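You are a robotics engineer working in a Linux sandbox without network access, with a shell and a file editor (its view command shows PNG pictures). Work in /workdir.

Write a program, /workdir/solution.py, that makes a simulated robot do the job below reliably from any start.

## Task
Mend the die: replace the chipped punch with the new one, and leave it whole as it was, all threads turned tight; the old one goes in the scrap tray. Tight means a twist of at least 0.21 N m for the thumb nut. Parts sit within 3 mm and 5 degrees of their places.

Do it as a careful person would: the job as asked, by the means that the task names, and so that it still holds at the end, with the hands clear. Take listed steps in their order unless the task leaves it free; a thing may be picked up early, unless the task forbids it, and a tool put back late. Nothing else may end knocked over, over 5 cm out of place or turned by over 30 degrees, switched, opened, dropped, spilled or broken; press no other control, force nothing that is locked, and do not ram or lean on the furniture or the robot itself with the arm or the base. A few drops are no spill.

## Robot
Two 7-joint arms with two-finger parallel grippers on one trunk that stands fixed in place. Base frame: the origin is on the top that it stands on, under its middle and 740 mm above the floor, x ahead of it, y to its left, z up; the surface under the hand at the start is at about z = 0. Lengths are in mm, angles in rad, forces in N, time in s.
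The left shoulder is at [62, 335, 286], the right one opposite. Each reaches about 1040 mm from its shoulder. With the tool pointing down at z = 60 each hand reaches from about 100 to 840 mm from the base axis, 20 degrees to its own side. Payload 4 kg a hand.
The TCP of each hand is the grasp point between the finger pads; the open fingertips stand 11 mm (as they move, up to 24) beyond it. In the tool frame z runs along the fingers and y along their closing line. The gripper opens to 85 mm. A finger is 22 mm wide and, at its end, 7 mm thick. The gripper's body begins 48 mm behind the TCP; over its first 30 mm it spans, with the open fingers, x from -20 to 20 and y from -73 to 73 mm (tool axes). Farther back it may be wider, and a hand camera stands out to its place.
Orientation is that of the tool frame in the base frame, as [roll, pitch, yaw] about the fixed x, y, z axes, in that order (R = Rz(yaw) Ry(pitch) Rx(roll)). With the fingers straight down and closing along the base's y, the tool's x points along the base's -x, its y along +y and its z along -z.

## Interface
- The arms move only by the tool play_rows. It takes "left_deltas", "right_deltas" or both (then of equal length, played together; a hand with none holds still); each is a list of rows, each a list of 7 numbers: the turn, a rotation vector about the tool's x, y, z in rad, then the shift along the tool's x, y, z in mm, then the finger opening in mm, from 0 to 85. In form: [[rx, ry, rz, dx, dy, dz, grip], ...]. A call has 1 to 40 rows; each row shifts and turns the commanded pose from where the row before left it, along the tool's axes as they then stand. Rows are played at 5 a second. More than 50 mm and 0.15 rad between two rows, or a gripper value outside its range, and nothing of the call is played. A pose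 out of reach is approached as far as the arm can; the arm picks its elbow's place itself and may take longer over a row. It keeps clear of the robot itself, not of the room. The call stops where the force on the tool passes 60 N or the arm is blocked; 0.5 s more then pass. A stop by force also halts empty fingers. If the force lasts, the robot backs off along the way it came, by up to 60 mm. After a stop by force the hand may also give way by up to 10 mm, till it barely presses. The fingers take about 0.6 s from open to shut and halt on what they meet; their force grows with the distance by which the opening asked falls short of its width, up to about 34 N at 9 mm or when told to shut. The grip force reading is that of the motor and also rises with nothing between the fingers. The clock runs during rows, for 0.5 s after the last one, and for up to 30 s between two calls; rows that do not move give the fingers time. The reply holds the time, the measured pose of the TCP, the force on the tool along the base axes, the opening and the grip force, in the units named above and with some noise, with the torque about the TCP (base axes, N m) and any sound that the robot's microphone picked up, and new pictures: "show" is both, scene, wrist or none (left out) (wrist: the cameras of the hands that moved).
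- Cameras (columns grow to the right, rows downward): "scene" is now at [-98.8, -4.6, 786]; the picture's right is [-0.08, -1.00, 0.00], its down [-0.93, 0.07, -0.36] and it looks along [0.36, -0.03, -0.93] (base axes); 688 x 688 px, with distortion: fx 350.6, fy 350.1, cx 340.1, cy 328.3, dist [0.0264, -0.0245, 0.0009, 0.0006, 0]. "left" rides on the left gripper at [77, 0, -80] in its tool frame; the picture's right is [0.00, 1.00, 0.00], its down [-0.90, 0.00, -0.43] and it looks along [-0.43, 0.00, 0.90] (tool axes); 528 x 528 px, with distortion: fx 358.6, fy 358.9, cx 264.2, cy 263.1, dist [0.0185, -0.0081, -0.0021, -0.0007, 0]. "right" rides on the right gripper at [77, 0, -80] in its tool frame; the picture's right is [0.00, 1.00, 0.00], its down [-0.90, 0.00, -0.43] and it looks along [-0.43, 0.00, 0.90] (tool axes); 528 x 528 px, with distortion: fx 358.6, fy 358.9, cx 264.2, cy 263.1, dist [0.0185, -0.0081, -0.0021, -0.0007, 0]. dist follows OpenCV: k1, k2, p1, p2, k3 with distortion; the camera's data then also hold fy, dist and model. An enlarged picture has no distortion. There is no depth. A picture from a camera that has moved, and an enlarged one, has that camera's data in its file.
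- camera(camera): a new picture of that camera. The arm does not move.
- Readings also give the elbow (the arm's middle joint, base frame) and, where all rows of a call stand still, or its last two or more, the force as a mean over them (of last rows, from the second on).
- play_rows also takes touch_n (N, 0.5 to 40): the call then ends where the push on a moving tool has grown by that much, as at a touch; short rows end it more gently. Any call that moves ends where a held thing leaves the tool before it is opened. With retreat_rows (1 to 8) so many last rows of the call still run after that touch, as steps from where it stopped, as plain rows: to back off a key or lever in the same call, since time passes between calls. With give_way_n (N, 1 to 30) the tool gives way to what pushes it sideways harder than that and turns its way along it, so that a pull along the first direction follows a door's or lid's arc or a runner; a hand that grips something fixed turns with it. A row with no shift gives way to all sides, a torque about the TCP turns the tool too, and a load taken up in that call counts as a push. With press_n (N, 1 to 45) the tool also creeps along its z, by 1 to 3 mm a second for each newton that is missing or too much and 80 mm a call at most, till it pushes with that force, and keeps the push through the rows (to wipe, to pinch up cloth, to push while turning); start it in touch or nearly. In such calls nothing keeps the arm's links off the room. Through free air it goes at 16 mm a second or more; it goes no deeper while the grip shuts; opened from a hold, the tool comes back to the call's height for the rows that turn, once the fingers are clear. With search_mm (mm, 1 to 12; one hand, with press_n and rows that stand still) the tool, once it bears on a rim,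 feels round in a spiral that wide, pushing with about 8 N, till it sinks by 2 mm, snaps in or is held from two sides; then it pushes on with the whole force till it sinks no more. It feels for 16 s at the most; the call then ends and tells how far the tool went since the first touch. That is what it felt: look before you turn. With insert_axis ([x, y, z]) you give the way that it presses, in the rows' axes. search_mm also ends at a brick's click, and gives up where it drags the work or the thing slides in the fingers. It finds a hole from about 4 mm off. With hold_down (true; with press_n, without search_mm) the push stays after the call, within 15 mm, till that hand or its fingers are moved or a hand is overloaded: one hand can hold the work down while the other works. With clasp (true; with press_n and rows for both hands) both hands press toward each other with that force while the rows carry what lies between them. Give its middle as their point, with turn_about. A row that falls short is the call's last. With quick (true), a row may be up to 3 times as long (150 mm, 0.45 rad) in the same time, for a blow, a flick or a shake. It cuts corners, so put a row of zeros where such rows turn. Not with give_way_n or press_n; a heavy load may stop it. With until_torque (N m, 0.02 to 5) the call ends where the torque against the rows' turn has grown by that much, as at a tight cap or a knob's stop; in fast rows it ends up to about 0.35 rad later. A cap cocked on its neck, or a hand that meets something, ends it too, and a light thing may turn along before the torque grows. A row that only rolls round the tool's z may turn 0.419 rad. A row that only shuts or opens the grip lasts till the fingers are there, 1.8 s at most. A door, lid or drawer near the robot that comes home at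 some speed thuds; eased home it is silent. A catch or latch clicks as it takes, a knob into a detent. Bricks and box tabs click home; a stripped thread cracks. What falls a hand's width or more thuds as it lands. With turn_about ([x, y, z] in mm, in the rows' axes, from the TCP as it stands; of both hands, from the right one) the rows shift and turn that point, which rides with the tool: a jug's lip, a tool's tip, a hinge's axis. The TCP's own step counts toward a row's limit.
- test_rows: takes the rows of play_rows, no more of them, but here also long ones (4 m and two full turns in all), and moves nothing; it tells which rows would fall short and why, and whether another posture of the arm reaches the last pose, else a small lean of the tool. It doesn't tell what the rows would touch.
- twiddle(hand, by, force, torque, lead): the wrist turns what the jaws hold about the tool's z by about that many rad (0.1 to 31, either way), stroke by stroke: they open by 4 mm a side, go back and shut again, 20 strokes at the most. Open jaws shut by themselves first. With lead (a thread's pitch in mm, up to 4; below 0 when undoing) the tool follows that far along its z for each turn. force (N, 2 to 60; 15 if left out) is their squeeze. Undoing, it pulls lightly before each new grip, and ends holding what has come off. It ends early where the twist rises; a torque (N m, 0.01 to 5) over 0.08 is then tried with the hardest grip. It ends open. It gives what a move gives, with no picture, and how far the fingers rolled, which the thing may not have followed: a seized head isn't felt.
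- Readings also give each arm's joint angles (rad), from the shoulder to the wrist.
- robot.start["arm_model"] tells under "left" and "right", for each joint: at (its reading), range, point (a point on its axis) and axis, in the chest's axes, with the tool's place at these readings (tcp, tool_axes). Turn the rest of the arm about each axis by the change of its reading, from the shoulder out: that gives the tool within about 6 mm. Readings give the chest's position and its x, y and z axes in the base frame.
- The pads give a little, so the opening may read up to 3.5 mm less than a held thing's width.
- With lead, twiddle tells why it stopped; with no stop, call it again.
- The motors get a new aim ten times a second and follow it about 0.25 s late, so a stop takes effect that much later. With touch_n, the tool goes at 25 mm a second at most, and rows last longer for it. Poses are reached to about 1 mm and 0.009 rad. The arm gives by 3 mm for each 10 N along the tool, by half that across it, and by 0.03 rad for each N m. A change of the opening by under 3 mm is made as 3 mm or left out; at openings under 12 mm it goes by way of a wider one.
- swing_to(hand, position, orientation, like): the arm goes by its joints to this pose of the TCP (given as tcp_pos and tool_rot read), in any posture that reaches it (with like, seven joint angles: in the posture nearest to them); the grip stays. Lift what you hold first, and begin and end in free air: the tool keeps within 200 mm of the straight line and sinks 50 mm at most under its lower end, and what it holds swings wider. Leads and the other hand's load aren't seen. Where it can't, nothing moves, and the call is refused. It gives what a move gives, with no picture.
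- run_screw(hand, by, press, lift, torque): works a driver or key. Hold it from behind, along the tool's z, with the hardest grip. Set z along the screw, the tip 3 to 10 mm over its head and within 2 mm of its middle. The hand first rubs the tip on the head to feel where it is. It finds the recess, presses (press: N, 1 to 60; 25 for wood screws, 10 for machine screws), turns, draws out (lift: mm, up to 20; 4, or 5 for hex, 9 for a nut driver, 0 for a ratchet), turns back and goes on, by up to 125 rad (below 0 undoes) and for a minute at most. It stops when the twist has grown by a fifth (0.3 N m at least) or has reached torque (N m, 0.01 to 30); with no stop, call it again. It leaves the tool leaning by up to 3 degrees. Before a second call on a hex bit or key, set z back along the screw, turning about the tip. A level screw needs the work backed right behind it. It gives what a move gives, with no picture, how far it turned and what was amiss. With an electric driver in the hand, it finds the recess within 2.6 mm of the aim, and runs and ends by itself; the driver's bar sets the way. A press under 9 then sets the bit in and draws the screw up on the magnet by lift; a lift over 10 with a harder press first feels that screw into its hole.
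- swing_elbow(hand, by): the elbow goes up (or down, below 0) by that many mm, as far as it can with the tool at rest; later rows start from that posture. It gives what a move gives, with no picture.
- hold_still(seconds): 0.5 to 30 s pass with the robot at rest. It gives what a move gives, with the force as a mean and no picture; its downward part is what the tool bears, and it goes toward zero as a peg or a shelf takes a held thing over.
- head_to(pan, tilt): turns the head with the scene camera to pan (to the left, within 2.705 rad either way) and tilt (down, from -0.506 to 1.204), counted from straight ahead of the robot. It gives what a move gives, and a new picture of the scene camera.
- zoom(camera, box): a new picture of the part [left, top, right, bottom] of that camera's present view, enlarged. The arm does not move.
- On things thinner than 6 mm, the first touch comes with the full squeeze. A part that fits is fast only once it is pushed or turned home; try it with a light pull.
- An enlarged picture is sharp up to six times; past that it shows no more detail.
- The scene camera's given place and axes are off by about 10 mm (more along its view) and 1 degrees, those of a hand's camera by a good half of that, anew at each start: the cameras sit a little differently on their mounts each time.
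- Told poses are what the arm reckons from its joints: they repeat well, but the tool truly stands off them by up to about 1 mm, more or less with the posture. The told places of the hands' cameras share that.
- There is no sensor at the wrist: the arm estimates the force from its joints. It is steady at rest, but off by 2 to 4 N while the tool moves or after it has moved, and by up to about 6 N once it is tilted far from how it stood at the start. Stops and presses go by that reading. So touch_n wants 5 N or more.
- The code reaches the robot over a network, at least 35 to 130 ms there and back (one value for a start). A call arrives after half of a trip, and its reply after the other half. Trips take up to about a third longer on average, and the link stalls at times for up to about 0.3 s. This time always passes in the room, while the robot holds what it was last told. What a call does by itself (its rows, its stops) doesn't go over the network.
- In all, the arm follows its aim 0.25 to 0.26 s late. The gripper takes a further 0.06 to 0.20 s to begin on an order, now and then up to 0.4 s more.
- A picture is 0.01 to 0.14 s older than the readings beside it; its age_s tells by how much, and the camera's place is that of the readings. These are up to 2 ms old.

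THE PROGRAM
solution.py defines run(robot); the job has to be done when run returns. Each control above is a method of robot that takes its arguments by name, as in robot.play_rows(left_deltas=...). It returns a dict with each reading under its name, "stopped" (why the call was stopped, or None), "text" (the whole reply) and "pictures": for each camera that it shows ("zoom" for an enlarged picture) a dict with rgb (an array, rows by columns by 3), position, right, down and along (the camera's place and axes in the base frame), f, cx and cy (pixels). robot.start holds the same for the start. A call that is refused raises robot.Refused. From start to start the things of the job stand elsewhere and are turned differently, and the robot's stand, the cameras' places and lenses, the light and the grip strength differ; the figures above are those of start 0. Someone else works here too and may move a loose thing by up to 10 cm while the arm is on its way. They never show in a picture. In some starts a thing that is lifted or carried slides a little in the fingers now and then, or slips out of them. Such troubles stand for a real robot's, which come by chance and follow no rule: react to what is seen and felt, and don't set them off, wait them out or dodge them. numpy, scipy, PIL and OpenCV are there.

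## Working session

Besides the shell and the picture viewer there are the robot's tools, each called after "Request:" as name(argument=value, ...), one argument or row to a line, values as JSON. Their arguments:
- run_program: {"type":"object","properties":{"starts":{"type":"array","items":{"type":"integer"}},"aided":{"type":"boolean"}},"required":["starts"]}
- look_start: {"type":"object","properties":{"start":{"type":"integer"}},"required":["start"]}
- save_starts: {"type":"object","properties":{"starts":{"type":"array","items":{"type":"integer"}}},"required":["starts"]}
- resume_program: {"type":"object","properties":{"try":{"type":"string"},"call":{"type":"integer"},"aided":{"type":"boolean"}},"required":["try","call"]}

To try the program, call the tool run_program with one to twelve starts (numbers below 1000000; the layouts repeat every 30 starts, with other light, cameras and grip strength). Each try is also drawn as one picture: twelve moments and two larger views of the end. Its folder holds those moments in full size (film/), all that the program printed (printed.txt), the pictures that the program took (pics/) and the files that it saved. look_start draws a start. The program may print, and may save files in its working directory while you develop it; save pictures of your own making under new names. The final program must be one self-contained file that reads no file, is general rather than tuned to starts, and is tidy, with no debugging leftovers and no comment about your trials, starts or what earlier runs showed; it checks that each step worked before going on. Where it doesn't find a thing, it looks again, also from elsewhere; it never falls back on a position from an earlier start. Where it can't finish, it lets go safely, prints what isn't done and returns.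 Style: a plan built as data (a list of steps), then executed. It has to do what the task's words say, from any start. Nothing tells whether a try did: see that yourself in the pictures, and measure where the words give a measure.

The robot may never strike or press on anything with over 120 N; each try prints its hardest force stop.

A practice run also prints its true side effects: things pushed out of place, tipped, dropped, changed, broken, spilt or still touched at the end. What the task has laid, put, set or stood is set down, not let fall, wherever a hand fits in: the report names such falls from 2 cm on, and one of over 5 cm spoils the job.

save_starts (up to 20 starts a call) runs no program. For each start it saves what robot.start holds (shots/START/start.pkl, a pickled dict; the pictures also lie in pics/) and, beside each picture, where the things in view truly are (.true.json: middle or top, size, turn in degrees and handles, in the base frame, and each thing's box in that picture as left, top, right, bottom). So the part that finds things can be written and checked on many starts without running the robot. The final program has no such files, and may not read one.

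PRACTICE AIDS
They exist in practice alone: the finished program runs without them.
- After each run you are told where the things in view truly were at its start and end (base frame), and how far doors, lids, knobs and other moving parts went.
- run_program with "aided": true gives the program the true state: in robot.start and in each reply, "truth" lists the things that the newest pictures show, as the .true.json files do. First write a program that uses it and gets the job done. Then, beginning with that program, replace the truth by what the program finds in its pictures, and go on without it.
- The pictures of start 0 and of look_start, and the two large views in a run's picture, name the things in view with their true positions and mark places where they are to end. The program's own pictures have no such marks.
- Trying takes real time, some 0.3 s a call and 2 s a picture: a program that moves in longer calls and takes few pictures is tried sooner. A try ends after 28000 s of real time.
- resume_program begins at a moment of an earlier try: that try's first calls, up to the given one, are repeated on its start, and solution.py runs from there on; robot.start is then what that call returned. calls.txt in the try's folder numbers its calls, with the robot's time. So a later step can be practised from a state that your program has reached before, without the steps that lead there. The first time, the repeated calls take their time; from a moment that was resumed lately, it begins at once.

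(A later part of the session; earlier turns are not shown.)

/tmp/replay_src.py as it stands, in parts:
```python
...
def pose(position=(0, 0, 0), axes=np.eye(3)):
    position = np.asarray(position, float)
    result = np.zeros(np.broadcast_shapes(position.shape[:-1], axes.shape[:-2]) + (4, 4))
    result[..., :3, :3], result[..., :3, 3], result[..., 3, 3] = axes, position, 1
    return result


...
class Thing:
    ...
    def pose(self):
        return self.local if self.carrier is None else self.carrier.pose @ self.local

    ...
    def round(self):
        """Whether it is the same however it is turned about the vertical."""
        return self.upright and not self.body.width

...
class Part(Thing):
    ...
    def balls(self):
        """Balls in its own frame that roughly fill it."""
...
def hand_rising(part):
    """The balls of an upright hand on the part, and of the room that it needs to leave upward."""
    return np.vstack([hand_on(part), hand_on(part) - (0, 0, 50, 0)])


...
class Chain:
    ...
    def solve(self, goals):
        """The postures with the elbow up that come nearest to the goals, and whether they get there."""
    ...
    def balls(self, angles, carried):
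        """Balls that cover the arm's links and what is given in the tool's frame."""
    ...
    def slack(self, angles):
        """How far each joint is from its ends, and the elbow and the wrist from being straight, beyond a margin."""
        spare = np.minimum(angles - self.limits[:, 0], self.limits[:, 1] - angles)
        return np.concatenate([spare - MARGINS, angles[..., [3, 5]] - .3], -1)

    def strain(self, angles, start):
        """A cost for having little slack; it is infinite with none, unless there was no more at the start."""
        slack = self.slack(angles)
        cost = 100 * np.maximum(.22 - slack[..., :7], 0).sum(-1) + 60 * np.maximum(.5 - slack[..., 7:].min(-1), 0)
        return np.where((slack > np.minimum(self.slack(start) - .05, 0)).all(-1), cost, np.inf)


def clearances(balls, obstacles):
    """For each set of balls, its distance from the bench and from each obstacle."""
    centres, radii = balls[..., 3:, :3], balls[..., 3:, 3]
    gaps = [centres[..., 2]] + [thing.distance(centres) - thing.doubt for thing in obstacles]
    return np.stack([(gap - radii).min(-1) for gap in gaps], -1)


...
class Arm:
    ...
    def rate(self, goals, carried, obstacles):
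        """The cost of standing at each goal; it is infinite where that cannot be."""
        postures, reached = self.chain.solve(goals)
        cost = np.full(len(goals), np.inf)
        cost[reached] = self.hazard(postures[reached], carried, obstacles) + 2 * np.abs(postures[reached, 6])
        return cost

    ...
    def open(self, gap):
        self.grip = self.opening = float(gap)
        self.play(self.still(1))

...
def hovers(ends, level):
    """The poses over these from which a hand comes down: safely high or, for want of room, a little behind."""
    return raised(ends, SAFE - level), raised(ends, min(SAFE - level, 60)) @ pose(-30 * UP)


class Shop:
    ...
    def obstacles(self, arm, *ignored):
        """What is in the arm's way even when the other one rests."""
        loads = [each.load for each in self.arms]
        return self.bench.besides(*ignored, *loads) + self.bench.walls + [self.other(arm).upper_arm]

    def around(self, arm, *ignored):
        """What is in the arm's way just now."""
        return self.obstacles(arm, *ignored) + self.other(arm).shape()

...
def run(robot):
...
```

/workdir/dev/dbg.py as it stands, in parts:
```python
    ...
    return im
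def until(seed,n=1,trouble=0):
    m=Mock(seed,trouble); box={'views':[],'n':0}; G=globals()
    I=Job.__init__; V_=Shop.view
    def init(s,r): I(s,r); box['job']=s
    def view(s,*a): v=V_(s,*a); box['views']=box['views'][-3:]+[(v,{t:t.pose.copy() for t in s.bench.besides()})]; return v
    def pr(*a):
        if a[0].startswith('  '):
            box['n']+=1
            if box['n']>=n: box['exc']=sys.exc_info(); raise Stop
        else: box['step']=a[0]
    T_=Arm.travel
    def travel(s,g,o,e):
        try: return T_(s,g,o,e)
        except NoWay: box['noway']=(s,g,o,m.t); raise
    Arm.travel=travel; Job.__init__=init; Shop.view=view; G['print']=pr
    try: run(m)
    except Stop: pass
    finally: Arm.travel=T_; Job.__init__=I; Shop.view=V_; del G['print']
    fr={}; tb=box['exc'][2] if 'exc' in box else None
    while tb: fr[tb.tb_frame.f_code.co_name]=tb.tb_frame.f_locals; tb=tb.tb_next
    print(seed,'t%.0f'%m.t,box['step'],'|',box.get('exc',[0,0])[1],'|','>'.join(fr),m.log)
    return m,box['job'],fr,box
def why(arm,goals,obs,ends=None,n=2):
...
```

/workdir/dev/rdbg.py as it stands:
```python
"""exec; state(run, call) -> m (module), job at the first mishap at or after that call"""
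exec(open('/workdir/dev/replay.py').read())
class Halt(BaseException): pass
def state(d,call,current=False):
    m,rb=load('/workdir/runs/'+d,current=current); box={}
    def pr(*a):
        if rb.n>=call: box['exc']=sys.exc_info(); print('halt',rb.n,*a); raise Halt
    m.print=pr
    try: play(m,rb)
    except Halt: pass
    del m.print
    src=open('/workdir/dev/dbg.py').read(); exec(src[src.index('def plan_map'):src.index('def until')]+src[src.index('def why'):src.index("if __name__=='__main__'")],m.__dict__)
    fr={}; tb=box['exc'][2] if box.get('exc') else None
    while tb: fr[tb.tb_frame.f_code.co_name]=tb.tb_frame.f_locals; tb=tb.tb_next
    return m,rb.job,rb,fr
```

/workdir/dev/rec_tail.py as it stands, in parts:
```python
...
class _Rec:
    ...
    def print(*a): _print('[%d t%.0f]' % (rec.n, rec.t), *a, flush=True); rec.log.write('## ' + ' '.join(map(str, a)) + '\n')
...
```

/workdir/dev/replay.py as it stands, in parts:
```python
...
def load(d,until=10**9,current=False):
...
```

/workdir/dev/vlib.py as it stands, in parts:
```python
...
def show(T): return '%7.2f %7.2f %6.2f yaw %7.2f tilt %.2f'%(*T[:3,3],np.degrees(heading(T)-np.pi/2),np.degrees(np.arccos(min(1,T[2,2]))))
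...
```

View /workdir/m.png

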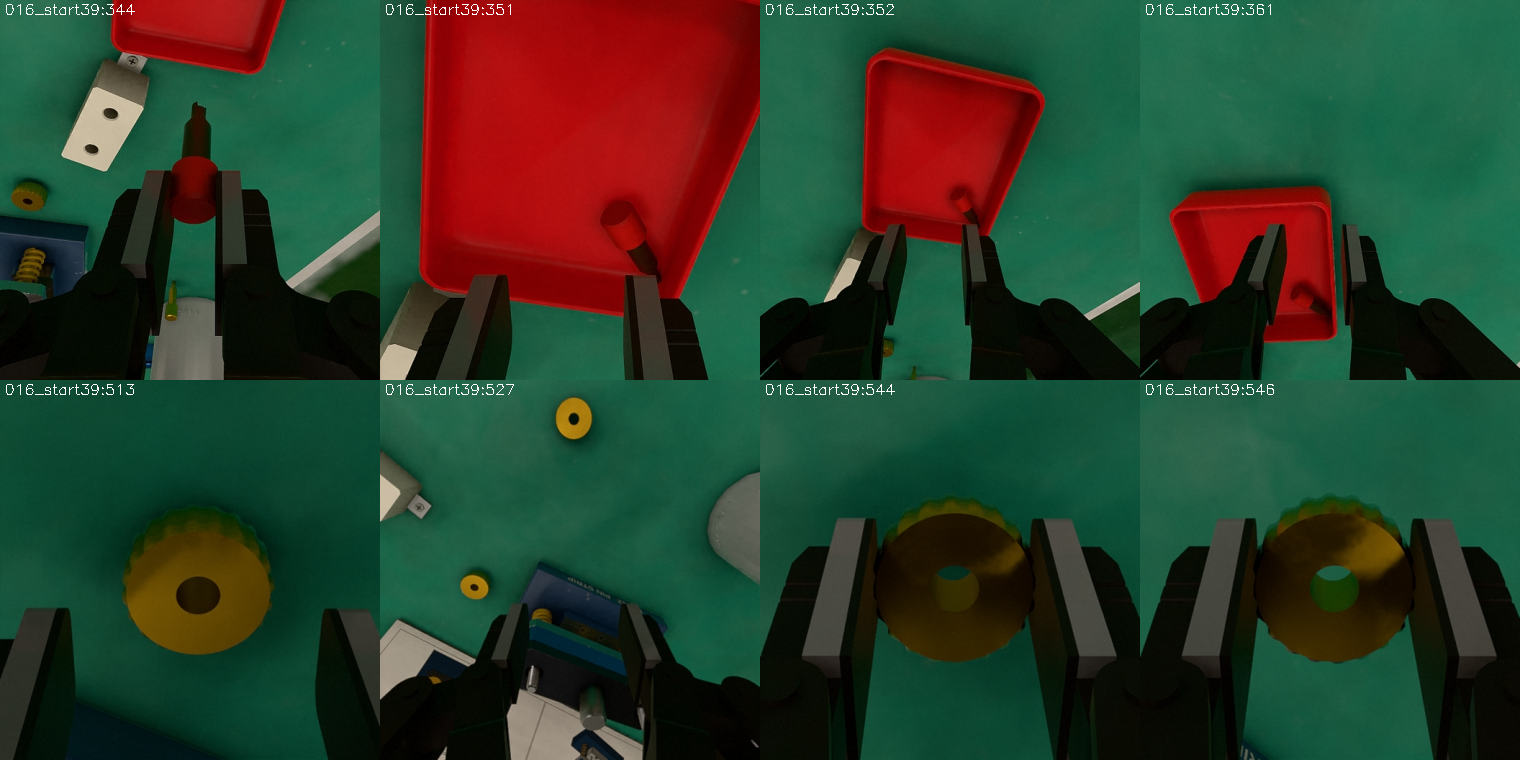

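```bash
cd /workdir; sed -n '/unscrew the second nut/,/^207 /p' runs/016_start44/log.txt | cut -c1-230; grep -n "def why" -A32 dev/dbg.py; grep -n "def plan_map" -A3 dev/dbg.py
```

```text
## unscrew the second nut
160 t295.2 R718 play_rows [play<open<hover<reach_nut] l [140.3, -198.9, 70.3] rot [-3.14, 0.01, -0.66] F [-1.0, 0.6, -0.8] tz 0.05 gap 42.9 gf 0.0  
161 t302.7 R728 swing_to [swing<travel<travel<rest] l [444.7, 23.1, 173.4] rot [-3.14, 0.01, -0.11] F [-1.0, 0.9, -0.5] tz -0.1 gap 42.9 gf 0.1  
162 t305.4 R730 swing_to [swing<travel<travel<rest] l [488.8, 360.5, 261.5] rot [3.14, 0.01, 0.45] F [-0.2, -0.7, -0.5] tz -0.02 gap 42.9 gf 0.0  
163 t308.3 R732 swing_to [swing<travel<travel<rest] l [301.5, 586.7, 334.0] rot [3.14, -0.0, 1.01] F [-1.3, -0.5, -1.0] tz -0.02 gap 42.9 gf 0.0  
164 t311.0 R734 swing_to [swing<travel<travel<rest] l [63.8, 593.7, 385.8] rot [3.14, -0.0, 1.57] F [0.0, -0.8, -0.2] tz 0.03 gap 42.9 gf 0.1  
165 t311.0 R734 test_rows [accepts<travel<travel<rest] every row is in reach  
166 t311.9 R735 play_rows [play<open<calibrate<engage] r [64.1, -593.4, 385.6] rot [-3.14, -0.0, -1.57] F [-0.7, 0.7, -0.1] tz 0.01 gap 85.1 gf 0.1  
167 t314.8 R736 swing_to [swing<travel<travel<calibrate] r [244.6, -505.9, 353.6] rot [-3.14, 0.0, -1.31] F [-1.6, 0.4, -2.0] tz 0.02 gap 85.1 gf 0.0  
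168 t317.5 R738 swing_to [swing<travel<travel<calibrate] r [304.1, -322.9, 322.0] rot [-3.14, -0.0, -1.05] F [-2.7, -0.5, 0.3] tz 0.1 gap 85.1 gf 0.0  
169 t320.2 R740 swing_to [swing<travel<travel<calibrate] r [216.4, -162.5, 289.9] rot [3.14, -0.0, -0.79] F [-1.6, 0.5, -1.6] tz 0.06 gap 85.1 gf 0.0  
170 t322.9 R742 swing_to [swing<travel<travel<calibrate] r [51.8, -118.8, 259.8] rot [3.14, -0.0, -0.53] F [-0.5, 0.1, -1.5] tz -0.05 gap 85.1 gf 0.0  
171 t322.9 R742 test_rows [accepts<travel<travel<calibrate] every row is in reach  
172 t322.9 R743 zoom [view<calibrate<engage<hover] right [0, 0, 528, 528]  
173 t324.4 R744 play_rows [play<follow<move<travel] r [52.1, -118.5, 270.1] rot [3.14, -0.0, -0.53] F [-1.3, 0.0, -1.4] tz -0.18 gap 85.1 gf 0.1  
174 t327.6 R746 swing_to [swing<travel<travel<calibrate] r [61.9, -140.9, 270.4] rot [-3.14, 0.0, 0.25] F [-2.1, 0.1, -0.7] tz -0.07 gap 85.1 gf 0.0  
175 t330.9 R748 swing_to [swing<travel<travel<calibrate] r [69.8, -162.7, 270.2] rot [-3.14, 0.0, 1.04] F [-1.7, 0.1, -0.6] tz 0.06 gap 85.1 gf 0.1  
176 t330.9 R748 test_rows [accepts<travel<travel<calibrate] every row is in reach  
177 t332.4 R749 play_rows [play<follow<move<travel] r [70.5, -162.5, 199.5] rot [-3.14, 0.0, 1.05] F [-1.2, 1.1, -0.9] tz 0.08 gap 85.1 gf 0.2  
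178 t332.4 R750 zoom [view<calibrate<engage<hover] right [0, 0, 528, 528]  
179 t334.2 R752 play_rows [play<follow<move<travel] r [70.2, -162.5, 270.3] rot [-3.14, -0.0, 1.05] F [-1.3, 0.9, -1.3] tz -0.03 gap 85.1 gf 0.0  
180 t338.1 R754 swing_to [swing<travel<travel<calibrate] r [-13.3, -186.0, 270.2] rot [3.14, 0.0, 2.62] F [-0.2, 0.7, -1.0] tz 0.01 gap 85.1 gf 0.1  
181 t338.1 R754 test_rows [accepts<travel<travel<calibrate] every row is in reach  
182 t339.2 R755 play_rows [play<follow<move<travel] r [-14.1, -186.6, 259.8] rot [-3.14, 0.0, 2.62] F [-1.6, 0.8, -0.4] tz -0.14 gap 85.1 gf 0.2  
183 t339.2 R756 zoom [view<calibrate<engage<hover] right [0, 0, 528, 528]  
184 t340.6 R757 play_rows [play<follow<move<travel] r [-14.2, -186.8, 269.9] rot [-3.14, 0.0, 2.62] F [-1.7, 0.1, -0.5] tz -0.01 gap 85.1 gf 0.1  
185 t343.8 R759 swing_to [swing<travel<travel<calibrate] r [-15.3, -165.2, 270.6] rot [-3.14, -0.0, -2.88] F [-1.5, 0.4, -1.6] tz 0.04 gap 85.1 gf 0.1  
186 t347.0 R761 swing_to [swing<travel<travel<calibrate] r [-16.0, -142.7, 270.0] rot [-3.14, -0.0, -2.09] F [-1.9, 1.3, -0.5] tz -0.01 gap 85.1 gf 0.0  
187 t347.0 R761 test_rows [accepts<travel<travel<calibrate] every row is in reach  
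188 t348.5 R762 play_rows [play<follow<move<travel] r [-15.5, -142.5, 199.9] rot [3.14, 0.0, -2.09] F [-3.6, 0.3, -0.3] tz 0.18 gap 85.1 gf 0.1  
189 t348.5 R763 zoom [view<calibrate<engage<hover] right [0, 0, 528, 528]  
190 t351.4 R766 play_rows [play<open<hover<reach_nut] r [-15.5, -142.4, 200.1] rot [3.14, 0.0, -2.09] F [-3.6, 0.2, -0.3] tz 0.19 gap 42.9 gf 0.1  
##   neither hand gets at the second nut
191 t352.5 R767 play_rows [play<follow<move<travel] r [-15.7, -142.6, 209.8] rot [3.14, 0.0, -2.09] F [-2.3, 0.2, -1.5] tz 0.18 gap 42.9 gf 0.0  
192 t355.1 R769 swing_to [swing<travel<travel<rest] r [130.1, -118.6, 241.5] rot [3.14, -0.0, 3.04] F [-1.0, 0.6, -0.4] tz -0.06 gap 42.9 gf 0.0  
193 t357.6 R770 swing_to [swing<travel<travel<rest] r [264.0, -204.5, 275.8] rot [3.14, -0.0, 1.89] F [-1.4, 0.6, -0.3] tz 0.04 gap 42.9 gf 0.0  
194 t360.1 R772 swing_to [swing<travel<travel<rest] r [309.2, -368.0, 311.4] rot [-3.14, -0.0, 0.74] F [-1.5, 0.3, 0.0] tz -0.05 gap 42.9 gf 0.1  
195 t362.7 R774 swing_to [swing<travel<travel<rest] r [231.1, -526.4, 348.5] rot [-3.14, -0.0, -0.42] F [-1.1, -0.3, -1.3] tz -0.05 gap 42.9 gf 0.0  
196 t365.3 R776 swing_to [swing<travel<travel<rest] r [64.4, -593.3, 386.1] rot [-3.14, -0.0, -1.57] F [-0.7, 0.5, -0.9] tz -0.02 gap 42.9 gf 0.1  
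197 t365.3 R776 test_rows [accepts<travel<travel<rest] every row is in reach  
198 t366.2 R776 play_rows [play<open<hover<reach_nut] l [63.9, 593.7, 385.8] rot [3.14, -0.0, 1.57] F [0.1, -1.0, -0.2] tz 0.03 gap 42.9 gf 0.1  
199 t370.3 R782 swing_to [swing<travel<travel<rest] l [63.9, 593.7, 385.8] rot [3.14, -0.0, 1.57] F [0.0, -1.0, -0.1] tz 0.02 gap 42.9 gf 0.0  
200 t370.3 R782 test_rows [accepts<travel<travel<rest] every row is in reach  
201 t371.2 R783 play_rows [play<open<hover<reach_nut] r [64.7, -593.4, 386.0] rot [-3.14, -0.0, -1.57] F [-0.7, 0.6, -0.9] tz -0.02 gap 42.9 gf 0.0  
##   neither hand gets at the second nut
202 t372.1 R783 swing_to [swing<travel<travel<rest] r [64.7, -593.4, 386.0] rot [-3.14, -0.0, -1.57] F [-0.8, 0.6, -0.9] tz 0.03 gap 42.9 gf 0.2  
203 t372.1 R783 test_rows [accepts<travel<travel<rest] every row is in reach  
204 t373.0 R784 play_rows [play<open<hover<reach_nut] l [63.9, 593.7, 385.8] rot [3.14, -0.0, 1.57] F [0.0, -1.0, -0.1] tz 0.02 gap 42.9 gf 0.1  
205 t377.1 R789 swing_to [swing<travel<travel<rest] l [63.9, 593.7, 385.7] rot [3.14, -0.0, 1.57] F [0.1, -1.0, -0.1] tz 0.02 gap 42.9 gf 0.0  
206 t377.1 R790 test_rows [accepts<travel<travel<rest] every row is in reach  
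207 t378.0 R790 play_rows [play<open<hover<reach_nut] r [64.7, -593.4, 386.0] rot [-3.14, -0.0, -1.57] F [-0.7, 0.6, -0.9] tz 0.01 gap 42.9 gf 0.2  
## Not done: unscrew the second nut; lift off the shank plate; lift off the backing plate; put the chipped punch in the scrap tray; put in the new punch; put back the backing plate; put back the shank plate; screw the first nut on
39:def why(arm,goals,obs,ends=None,n=2):
40-    c=arm.chain; start=arm.pose; car=arm.carried(); least=arm.leeway(car,obs); names=['bench']+[t.name for t in obs]
41-    print(' ',arm.name,'q',arm.angles,'at',start[:3,3],'ngoals',len(goals),'load',arm.load and arm.load.name)
42-    for goal in goals[:n]:
43-        print('  goal',goal[:3,3],'lean %.2f'%np.arccos(-goal[2,2].clip(-1,1)),'q',c.solve(goal)[0]); out_=[]
44-        for level in sorted({max(l,min(start[2,3],goal[2,3])) for l in LEVELS}):
45-            out,over=(raised(e,max(level-e[2,3],0)) for e in(start,goal)); up,down=line(start,out,20),np.concatenate([[over],line(over,goal,20)])
46-            rise,fall=c.trail(arm.angles,up),c.trail(c.solve(over)[0],down)
47-            if len(rise)<len(up) or len(fall)<len(down): out_.append('%d short'%level); continue
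48-            hops=c.hops(rise[-1],fall[0],0); r=[]
49-            for nm,P in(('rise',rise),('swing',np.vstack(np.linspace(hops[:-1],hops[1:],16,axis=1))),('fall',fall)):
50-                g=clearances(c.balls(P,car),obs)-least
51-                if np.isinf(c.strain(P,arm.angles)).any(): r.append(nm+':strain')
52-                if g.min()<=0: r.append('%s:%s%.0f'%(nm,names[g.min(0).argmin()],g.min()))
53-            out_.append('%d %s'%(level,','.join(r) or 'OK'))
54-        print('    ',' | '.join(out_))
55-if __name__=='__main__':
56-    ims=[]; tr=int(next((a[2:] for a in sys.argv if a.startswith('-t')),0))
57-    for a in sys.argv[1:]:
58-        if a[0]=='-': continue
59-        m,job,fr,box=until(*(list(map(int,a.split(':')))+[1])[:2],tr)
60-        T=box.get('noway')
61-        ims.append(plan_map(job,m,T[1][:6] if T else []))
62-        if T and m.t-T[3]<1: why(*T[:3])
63-        t=fr.get('locate',{}).get('thing') or fr.get('check_hold',{}).get('part') or job.bench.die
64-        for v,poses in box['views'][-2:]*('-p' in sys.argv):
65-            t.pose=poses.get(t,t.pose); g=job.bench.group(t)
66-            ims.append(cv2.putText(cv2.resize(draw(v,g,job.bench.besides(*g)),(500,500)),'%s %.2f'%(a,agreement(v,g,job.bench.besides(*g))),(5,20),0,.6,(255,255,0),2))
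67-    sheet(ims,3,os.environ.get('OUT','/workdir/m.png'))
5:def plan_map(job,m,extra=(),size=500):
6-    b=job.bench; k=size/1300; im=np.full((size,size,3),255,np.uint8)
7-    P=lambda p:tuple(np.int32([(650-p[1])*k,(850-p[0])*k]).tolist())
8-    for c in FLOOR_PLAN[b.free][::3]: cv2.circle(im,P(c),1,(200,240,200),-1)
```

```bash
cd /workdir; cat > /tmp/a.py <<'E'
exec(open('/workdir/dev/rdbg.py').read())
m,job,rb,fr=state('016_start44',190)
b=job.bench; nut=b.nuts[1]
for t in b.things: print(t.name,t.known,getattr(t.carrier,'name',None),m.show(t.pose),t.doubt)
for arm in job.arms:
    g=nut.grasps(0.); print(arm.name,np.round(arm.rate(g,m.hand_rising(nut),job.obstacles(arm,nut))))
    P,ok=arm.chain.solve(g); obs=job.obstacles(arm,nut); names=['bench']+[t.name for t in obs]
    gaps=m.clearances(arm.chain.balls(P,m.hand_rising(nut)),obs)
    print([ '%s%s %.0f%s'%('' if o else '!',names[x.argmin()][:4],x.min(),'S' if np.isinf(s) else '') for x,o,s in zip(gaps,ok,arm.chain.strain(P,arm.angles))])
    print(arm.chain.slack(P).min(-1), arm.chain.slack(P).argmin(-1))
for merit,arm,grasps in fr['reach_nut']['options']:
    print(merit,arm.name,len(grasps))
    if len(grasps):
        ab,be=m.hovers(grasps,nut.pose[2,3]); m.why(arm,ab,job.around(arm),n=3); m.why(arm,be,job.around(arm),n=2)
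E
time python3 /tmp/a.py; grep -n "second nut" -A14 runs/014_start14/log.txt | cut -c1-130 | head -30
```

```text
halt 190   neither hand gets at the second nut
die True None   22.49 -148.79   0.00 yaw  -82.48 tilt 0.00 1
leaflet True None -182.30  -22.17 132.50 yaw -258.67 tilt 63.03 10
scrap tray True None  187.17  -71.52   0.00 yaw   83.54 tilt 0.00 1
rack True None   17.40  104.44   0.00 yaw  -88.92 tilt 0.00 10
first nut True None  141.33 -202.35   0.00 yaw -178.81 tilt 0.00 1
second nut True die   29.30 -200.35  98.00 yaw  -82.48 tilt 0.00 0
shank plate True die   22.49 -148.79  88.00 yaw  -82.48 tilt 0.00 0
backing plate True die   22.49 -148.79  70.00 yaw  -82.48 tilt 0.00 0
chipped punch True die   22.49 -148.79  40.00 yaw  -82.48 tilt 0.00 0
new punch True None   10.24  157.62   2.50 yaw -178.35 tilt 82.51 1
right [inf inf inf inf inf inf inf inf inf inf inf inf inf inf inf inf inf inf inf inf inf inf inf inf]
['shan 2S', 'shan 2S', 'shan 2S', 'shan 2S', 'shan 2S', 'shan 2S', 'shan 2S', 'shan 2S', 'shan 2S', 'shan 2S', 'colu -6S', 'colu -12S', 'colu -24S', 'colu -29S', 'colu -21S', 'colu -11S', 'colu -4S', 'shan 2S', 'shan 2S', 'shan 2S', 'shan 2S', 'shan 2S', 'shan 2S', 'shan 2S']
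[-0.18 -0.18 -0.18 -0.18 -0.18 -0.18 -0.18 -0.18 -0.18 -0.18 -0.18 -0.18 -0.18 -0.2  -0.18 -0.18 -0.18 -0.18 -0.18 -0.18 -0.18 -0.18 -0.18 -0.18] [3 3 3 3 3 3 3 3 3 3 3 3 3 6 3 3 3 3 3 3 3 3 3 3]
left [inf 62. 48. 46. 44. 50. 57. 60. 55. 59. inf inf inf inf inf inf inf 56. 57. 61. 57. 49. 45. inf]
['shan 2S', 'shan 2', 'shan 2', 'shan 2', 'shan 2', 'shan 2', 'shan 2', 'shan 2', 'shan 2', 'shan 2', 'colu -6', 'colu -12', 'colu -24', 'colu -29', 'colu -21', 'colu -11', 'colu -4', 'shan 2', 'shan 2', 'shan 2', 'shan 2', 'shan 2', 'shan 2', 'shan 2S']
[-0.18  0.08  0.34  0.6   0.68  0.68  0.68  0.68  0.68  0.68  0.68  0.68  0.68  0.68  0.68  0.68  0.68  0.68  0.68  0.68  0.68  0.49  0.23 -0.03] [6 6 6 6 8 8 8 8 8 8 8 8 8 8 8 8 8 8 8 8 8 6 6 6]
10 left 15
  left q [-1.55 -0.12  0.01  1.72 -0.    1.54 -0.01] at [ 63.9 593.7 385.8] ngoals 15 load None
  goal [  30.55 -199.58  170.4 ] lean 0.00 q [ 1.63  0.64  0.    1.41 -0.    1.1   2.04]
     170 swing:hand-123,fall:hand-115 | 210 swing:hand-118,fall:hand-115 | 270 swing:link-93,fall:hand-115 | 340 swing:link-89,fall:hand-115 | 420 swing:link-89,fall:hand-115
  goal [  30.55 -199.58  170.4 ] lean 0.00 q [ 1.63  0.64  0.    1.41 -0.    1.1   2.31]
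     170 swing:hand-130,fall:hand-124 | 210 swing:hand-122,fall:hand-133 | 270 swing:link-93,fall:hand-133 | 340 swing:link-89,fall:hand-133 | 420 swing:link-89,fall:hand-133
  goal [  30.55 -199.58  170.4 ] lean 0.00 q [ 1.63  0.64  0.    1.41 -0.    1.1   2.57]
     170 swing:hand-124,fall:hand-124 | 210 swing:hand-122,fall:hand-129 | 270 swing:link-92,fall:hand-129 | 340 swing:link-89,fall:hand-129 | 420 swing:link-89,fall:hand-129
  left q [-1.55 -0.12  0.01  1.72 -0.    1.54 -0.01] at [ 63.9 593.7 385.8] ngoals 15 load None
  goal [  30.55 -199.58  200.4 ] lean 0.00 q [ 1.63  0.61  0.    1.36 -0.    1.17  2.04]
     200 swing:hand-123,fall:hand-115 | 210 swing:hand-118,fall:hand-115 | 270 swing:link-93,fall:hand-115 | 340 swing:link-89,fall:hand-115 | 420 swing:link-89,fall:hand-115
  goal [  30.55 -199.58  200.4 ] lean 0.00 q [ 1.63  0.61  0.    1.36 -0.    1.17  2.31]
     200 swing:hand-132,fall:hand-132 | 210 swing:hand-122,fall:hand-132 | 270 swing:link-93,fall:hand-132 | 340 swing:link-89,fall:hand-132 | 420 swing:link-89,fall:hand-132
-3 right 0
181:## unscrew the second nut
182-176 t305.1 R580 play_rows [play<open<hover<reach_nut] l [140.5, -200.9, 70.3] rot [3.14, 0.01, -1.11] F [1.1, 1.9, -0.3] tz -0
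183-177 t307.0 R582 play_rows [play<follow<move<travel] l [141.4, -200.4, 170.4] rot [3.14, 0.01, -1.11] F [1.9, 1.8, -0.3] tz -0.
184-178 t308.6 R582 swing_to [swing<travel<get_over<hover] l [127.7, -111.0, 170.4] rot [3.14, 0.0, -1.11] F [2.4, 0.2, -0.9] tz -
185-179 t312.8 R585 swing_to [swing<travel<get_over<hover] l [81.5, -115.3, 170.1] rot [3.14, 0.0, -2.39] F [1.3, 0.9, -1.0] tz -0
186-180 t316.9 R588 swing_to [swing<travel<get_over<hover] l [33.7, -114.9, 170.1] rot [-3.14, 0.0, 2.62] F [2.9, 0.2, -0.9] tz -0
187-181 t318.4 R589 swing_to [swing<travel<get_over<hover] l [28.4, -199.8, 170.3] rot [3.14, 0.0, 2.62] F [1.1, 0.6, 0.6] tz -0.0
188-182 t318.4 R589 test_rows [accepts<travel<get_over<hover] every row is in reach  
189-183 t318.4 R590 zoom [view<locate<hover<reach_nut] left [100, 0, 527, 427]  
190-184 t318.4 R591 zoom [view<locate<hover<reach_nut] left [172, 195, 339, 362]  
191-185 t320.1 R592 play_rows [play<approach<straddle<reach_nut] l [29.7, -197.8, 153.2] rot [3.14, 0.0, 2.62] F [1.5, 0.5, 2.2] t
192-186 t320.1 R592 zoom [view<locate<straddle<reach_nut] left [153, 203, 344, 394]  
193-187 t321.4 R593 play_rows [play<follow<move<align] l [30.0, -199.0, 153.8] rot [-3.14, 0.0, 2.62] F [1.8, 1.0, 2.0] tz 0.04 ga
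194-188 t322.4 R593 play_rows [play<follow<move<align] l [30.0, -199.0, 153.9] rot [-3.14, 0.0, 2.62] F [1.8, 1.1, 2.0] tz 0.04 ga
195-189 t323.3 R594 play_rows [play<follow<move<align] l [29.7, -197.8, 154.1] rot [-3.14, 0.0, 2.62] F [2.0, 1.3, 2.0] tz 0.04 ga
--
521:## Not done: put in the new punch; put back the backing plate; put back the shank plate; screw the first nut on tight; screw t
real	0m32.004s
user	0m38.713s
sys	0m1.386s
```

```bash
cd /workdir; cat >> dev/rdbg.py <<'E'
def at(d,call,current=False):
    """state just before this call would be made"""
    m,rb=load('/workdir/runs/'+d,until=call-1,current=current); m.print=lambda *a:None; fr={}
    try: m.run(rb)
    except End:
        tb=sys.exc_info()[2]
        while tb: fr[tb.tb_frame.f_code.co_name]=tb.tb_frame.f_locals; tb=tb.tb_next
    del m.print
    src=open('/workdir/dev/dbg.py').read(); exec(src[src.index('def plan_map'):src.index('def until')]+src[src.index('def why'):src.index("if __name__=='__main__'")],m.__dict__)
    return m,rb.job,rb,fr
E
cat > /tmp/a.py <<'E'
exec(open('/workdir/dev/rdbg.py').read())
m,job,rb,fr=at('016_start44',199)
b=job.bench; nut=b.nuts[1]
for merit,arm,grasps in fr['reach_nut']['options']:
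    print(merit,arm.name,len(grasps))
    if len(grasps):
        ab,be=m.hovers(grasps,nut.pose[2,3]); m.why(arm,ab,job.around(arm),n=7); m.why(arm,be,job.around(arm),n=2)
E
time python3 /tmp/a.py
```

```text
-6 right 0
1 left 15
  left q [-1.55 -0.12  0.01  1.72 -0.    1.54 -0.01] at [ 63.9 593.7 385.8] ngoals 15 load None
  goal [  29.3  -200.35  170.4 ] lean 0.00 q [ 1.63  0.64  0.    1.4  -0.    1.1   2.04]
     170 swing:link-10,fall:link-8 | 210 swing:link-14,fall:link-13 | 270 swing:link-21,fall:link-20 | 340 swing:link-29,fall:link-28 | 420 swing:link-38,fall:link-38
  goal [  29.3  -200.35  170.4 ] lean 0.00 q [ 1.63  0.64  0.    1.4  -0.    1.1   2.3 ]
     170 swing:link-10,fall:link-9 | 210 swing:link-14,fall:link-13 | 270 swing:link-21,fall:link-20 | 340 swing:link-29,fall:link-28 | 420 swing:link-38,fall:link-38
  goal [  29.3  -200.35  170.4 ] lean 0.00 q [ 1.63  0.64  0.    1.4  -0.    1.1   2.56]
     170 swing:link-10,fall:link-9 | 210 swing:link-14,fall:link-13 | 270 swing:link-21,fall:link-20 | 340 swing:link-29,fall:link-28 | 420 swing:link-38,fall:link-38
  goal [  29.3  -200.35  170.4 ] lean 0.00 q [ 1.63  0.64  0.    1.4  -0.    1.1   1.78]
     170 swing:link-10,fall:link-8 | 210 swing:link-14,fall:link-13 | 270 swing:link-21,fall:link-20 | 340 swing:link-29,fall:link-28 | 420 swing:link-38,fall:link-38
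  goal [  29.3  -200.35  170.4 ] lean 0.00 q [ 1.63  0.64  0.    1.4  -0.    1.1   0.99]
     170 swing:link-12,fall:link-8 | 210 swing:link-16,fall:link-13 | 270 swing:link-22,fall:link-20 | 340 swing:link-30,fall:link-28 | 420 swing:link-40,fall:link-38
  goal [  29.3  -200.35  170.4 ] lean 0.00 q [ 1.63  0.64  0.    1.4  -0.    1.1   1.52]
     170 swing:link-10,fall:link-8 | 210 swing:link-14,fall:link-13 | 270 swing:link-21,fall:link-20 | 340 swing:link-29,fall:link-28 | 420 swing:link-38,fall:link-38
  goal [  29.3  -200.35  170.4 ] lean 0.00 q [ 1.63  0.64  0.    1.4  -0.    1.1   0.73]
     170 swing:link-18,fall:link-9 | 210 swing:link-23,fall:link-13 | 270 swing:link-29,fall:link-20 | 340 swing:link-37,fall:link-28 | 420 swing:link-46,fall:link-38
  left q [-1.55 -0.12  0.01  1.72 -0.    1.54 -0.01] at [ 63.9 593.7 385.8] ngoals 15 load None
  goal [  29.3  -200.35  200.4 ] lean 0.00 q [ 1.63  0.61  0.    1.36 -0.    1.18  2.04]
     200 swing:link-13,fall:link-12 | 210 swing:link-14,fall:link-13 | 270 swing:link-21,fall:link-20 | 340 swing:link-29,fall:link-28 | 420 swing:link-38,fall:link-38
  goal [  29.3  -200.35  200.4 ] lean 0.00 q [ 1.63  0.61  0.    1.36 -0.    1.18  2.3 ]
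     200 swing:link-13,fall:link-12 | 210 swing:link-14,fall:link-13 | 270 swing:link-21,fall:link-20 | 340 swing:link-29,fall:link-28 | 420 swing:link-38,fall:link-38
real	0m36.301s
user	0m42.997s
sys	0m1.351s
```

```bash
cd /workdir; cat dev/harvest.py; for f in dev/t5.py dev/t6.py dev/t7.py; do echo "== $f"; cat $f; done; ls -la data; cat dev/ed.py; ls runs; df -h . | tail -1
```

```text
"""harvest the views of a run with the beliefs before and after each: data/<run>.pkl"""
exec(open('/workdir/dev/replay.py').read())
def snap(b):
    return dict(things={t.name:dict(pose=t.pose.copy(),known=t.known,doubt=t.doubt,carrier=None if t.carrier is None else t.carrier.name) for t in b.things},
        top=None if b.top is None else(b.top.body.length,b.top.body.width,b.top.pose),walls=[w.pose for w in b.walls],columns=[f.pose[:3,3] for f in b.fixtures[2:4]])
for d in sys.argv[1:]:
    m,rb=load(d); m.print=lambda *a:None; out=[]
    def v(r,shop,cam,*a):
        fn=[]; f=sys._getframe(2); who=f.f_locals.get('thing',f.f_locals.get('part',f.f_locals.get('die')))
        while f and f.f_code.co_name!='perform': fn.append(f.f_code.co_name); f=f.f_back
        p=rb.R[rb.n][2]['pictures']['zoom']
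        out.append(dict(n=rb.n,who=who and who.name,cam=cam.name,pic=p,corr=cam.correction.copy(),doubt=cam.doubt,balls=np.vstack([x.balls() for x in shop.arms]),fn='<'.join(fn),before=snap(shop.bench),truth=rb.truth,tool=cam.arm.pose if cam.arm else None))
    wrap(m.Shop,'view',v)
    c=m.Link.call
    def call(s,*a,**k):
        if out and 'after' not in out[-1]: out[-1]['after']=snap(rb.job.bench)
        return c(s,*a,**k)
    m.Link.call=call
    play(m,rb); out[-1].setdefault('after',snap(rb.job.bench))
    pickle.dump(out,open('/workdir/data/'+os.path.basename(d)+'.pkl','wb')); print(d,len(out))
== dev/t5.py
exec(open('/workdir/dev/vlib.py').read())
class R:
    Refused=ZeroDivisionError
    def __init__(s,n): s.start=start_of(n)
    def zoom(s,camera,box): return dict(pictures=dict(zoom=undist(s.start['pictures'][camera])))
ims=[]; out={}
for s in range(30):
    t0=time.time(); j=Shop(R(s)); T=truth_of(s); b=j.bench
    j.head=Camera('scene',j.link.readings['pictures']['scene'],25); v=j.view(j.head); j.overlook(v)
    o='%2d %.1fs top %4.0f %4.0f at %4.0f %4.0f %4.0f walls %d'%(s,time.time()-t0,b.top.body.length,b.top.body.width,*b.top.pose[:2,3],np.degrees(heading(b.top.pose)),len(b.walls))
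    for th,n in((b.die,'die base'),(b.leaflet,'leaflet'),(b.tray,'scrap tray'),(b.rack,'')):
        if not th.known: o+=' | %-18s'%'none'; continue
        e=th.pose[:2,3]-(T[n].get('centre',T[n].get('top'))[:2] if n in T else 0)
        o+=' | %4.0f %4.0f ag %.2f %s'%(*e,agreement(v,b.group(th),b.besides(*b.group(th))),' ' if n in T else '?')
    print(o)
    out[s]=dict(top=(b.top.body.length,b.top.body.width,b.top.pose),walls=[w.pose for w in b.walls],**{t.name:t.pose if t.known else None for t in(b.die,b.leaflet,b.tray,b.rack)})
    im=draw(v,[t for t in b.things if t.known],b.fixtures)
    L,W=b.top.body.length/2,b.top.body.width/2
    cv2.polylines(im,[v.project(placed(b.top.pose,np.array([[L,W,0],[L,-W,0],[-L,-W,0],[-L,W,0]]))).astype(np.int32)],True,(255,255,0),1)
    for w in b.walls: cv2.polylines(im,[v.project(placed(w.pose,np.array([[0,-300,0],[0,300,0]]))).astype(np.int32)],False,(255,0,0),2)
    ims.append(cv2.resize(im,(400,400),interpolation=cv2.INTER_AREA))
sheet(ims[:15],5); sheet(ims[15:],5,'/workdir/m2.png')
== dev/t6.py
exec(open('/workdir/dev/vlib.py').read())
import collections
NAME={'die':'die base','new punch':'punch','first nut':'thumb nut','second nut':'thumb nut'}
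def err(t,truth):
    c=[x for x in truth if x['name']==NAME.get(t.name,t.name) and 'centre' in x]
    if not c: return None
    p=t.pose[:3,3] if t.upright else t.pose[:3,3]+22*t.pose[:3,2]
    return min(norm(p[:2]-x['centre'][:2])+(abs(wrapped(heading(t.pose)-np.pi/2-np.radians(x['yaw']),np.pi))*60 if t.body.width else 0) for x in c)
if __name__=='__main__':
  rng=np.random.default_rng(0); S=collections.defaultdict(list); ims=[]; k=int(sys.argv[1])
  for run in sys.argv[2:]:
    for e in dataset(run)[::k]:
        if e['cam']=='scene' or e['doubt']>2: continue
        b=bench_of(e['after']); v=view_of(e)
        for t in b.things:
            if not t.known or t.carrier is not None or t.name in('leaflet','rack'): continue
            g=b.group(t); o=b.besides(*g); d=err(t,e['truth']); P=t.local.copy()
            if d is None or d>5 or exposure(v,t,o)<(.6 if t is not b.die else .15): continue
            sc=b.match(t,v,7); S[t.name,'pos'].append(sc); S[t.name,'posbare'].append(colouring(v,g,o,'mat'))
            if sc<.62: ims.append(cv2.putText(cv2.resize(draw(v,g,o),(400,400)),'POS %d %s %.2f c%.2f'%(e['n'],t.name,sc,colouring(v,g,o)),(5,20),0,.55,(255,255,0),2))
            for _ in range(2):
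                a=rng.uniform(0,7); r=rng.uniform(10,70); t.local=flat(r*np.cos(a),r*np.sin(a))@P@spun(rng.normal(0,.2))
                sc=b.match(t,v,7); d=err(t,e['truth'])
                if d>6:
                    S[t.name,'neg'].append(sc)
                    if sc>.52: ims.append(cv2.putText(cv2.resize(draw(v,g,o),(400,400)),'NEG %d %s %.2f d%.0f'%(e['n'],t.name,sc,d),(5,20),0,.55,(255,255,0),2))
            t.local=P
  for kk,x in sorted(S.items()): print(kk,len(x),np.percentile(x,[0,5,50,95,100]))
  print(len(ims))
  if ims: sheet(ims[::1+len(ims)//21][:20],5)
== dev/t7.py
exec(open('/workdir/dev/vlib.py').read())
import collections
S=collections.defaultdict(list); ims=[]
for run in sys.argv[2:]:
    for e in dataset(run):
        fn=e['fn'].split('<')[0]
        if e['cam']=='scene' or not e['who'] or fn not in('locate','measure','check_hold','calibrate'): continue
        b=bench_of(e['before']); v=view_of(e); t=b[e['who']]; P=t.pose.copy(); g=b.group(t); o=b.besides(*g)
        if fn=='check_hold':
            before=t.local
            for spans,leeway in(([0]*6,[2,1.5,1,.01,.03,.01]),([12,0,12,0,.35,0],[3,1.5,3,.02,.1,.02])):
                t.local=before; fr=pose(t.centre,e['tool'][:3,:3]); search(v,[t],o,fr,spans); settle([v],[t],o,fr,leeway); sc=agreement(v,[t],o)
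                if sc>MATCH: break
        else: sc=b.match(t,v,6+max(v.doubt,t.doubt))
        S[fn,t.name].append(sc)
        if sc<float(sys.argv[1]): ims.append(cv2.putText(cv2.resize(draw(v,g,o),(400,400)),'%s %d %s %.2f c%.2f'%(run[-2:],e['n'],t.name,sc,colouring(v,g,o)),(5,20),0,.55,(255,255,0),2))
for k,x in sorted(S.items()): print(k,len(x),np.percentile(x,[0,10,50,100]))
print(len(ims))
if ims: sheet(ims[::1+len(ims)//21][:20],5)
total 6316
drwxr-xr-x  2 agent agent    4096 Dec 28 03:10 .
drwxr-xr-x 11 agent agent    4096 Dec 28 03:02 ..
-rw-r--r--  1 agent agent 2419665 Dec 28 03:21 012_start0.pkl
-rw-r--r--  1 agent agent 3068378 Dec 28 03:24 012_start1.pkl
-rw-r--r--  1 agent agent  964917 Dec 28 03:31 012_start4.pkl
def sub(f,a,b,n=1):
    s=open(f).read(); assert s.count(a)==n,(f,a,s.count(a)); open(f,'w').write(s.replace(a,b))
def cut(f,a,b,new):
    s=open(f).read(); assert s.count(a)==1,(a,s.count(a)); i=s.index(a); j=s.index(b,i); open(f,'w').write(s[:i]+new+s[j:])
Z,V,B,A,S,J=['/workdir/src/'+x+'.py' for x in('a_base','b_vision','c_bench','d_arm','e_shop','f_job')]
002_start1
004_start0
005_start0
006_start0
007_start13
007_start21
007_start25
008_start0
008_start30
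009_start30
010_start30
011_start0
012_start0
012_start1
012_start4
013_start2
014_start1
014_start14
014_start19
014_start2
014_start23
014_start4
015_start1
016_start33
016_start35
016_start36
016_start37
016_start38
016_start39
016_start42
016_start44
016_start48
016_start49
016_start55
016_start56
/dev/vda        252G  3.3G   78G   5% /
```

```bash
cd /workdir; cp -r src old/src_v4; export OMP_NUM_THREADS=1 OPENBLAS_NUM_THREADS=1; time (ls -d runs/016_* runs/014_* | xargs -P2 -I{} python3 dev/harvest.py {} 2>&1 | tail -20)
```

```text
Still running in the background as job /tmp/bash_jobs.1000/bbe91c04c3b4 (pid 6095).
```

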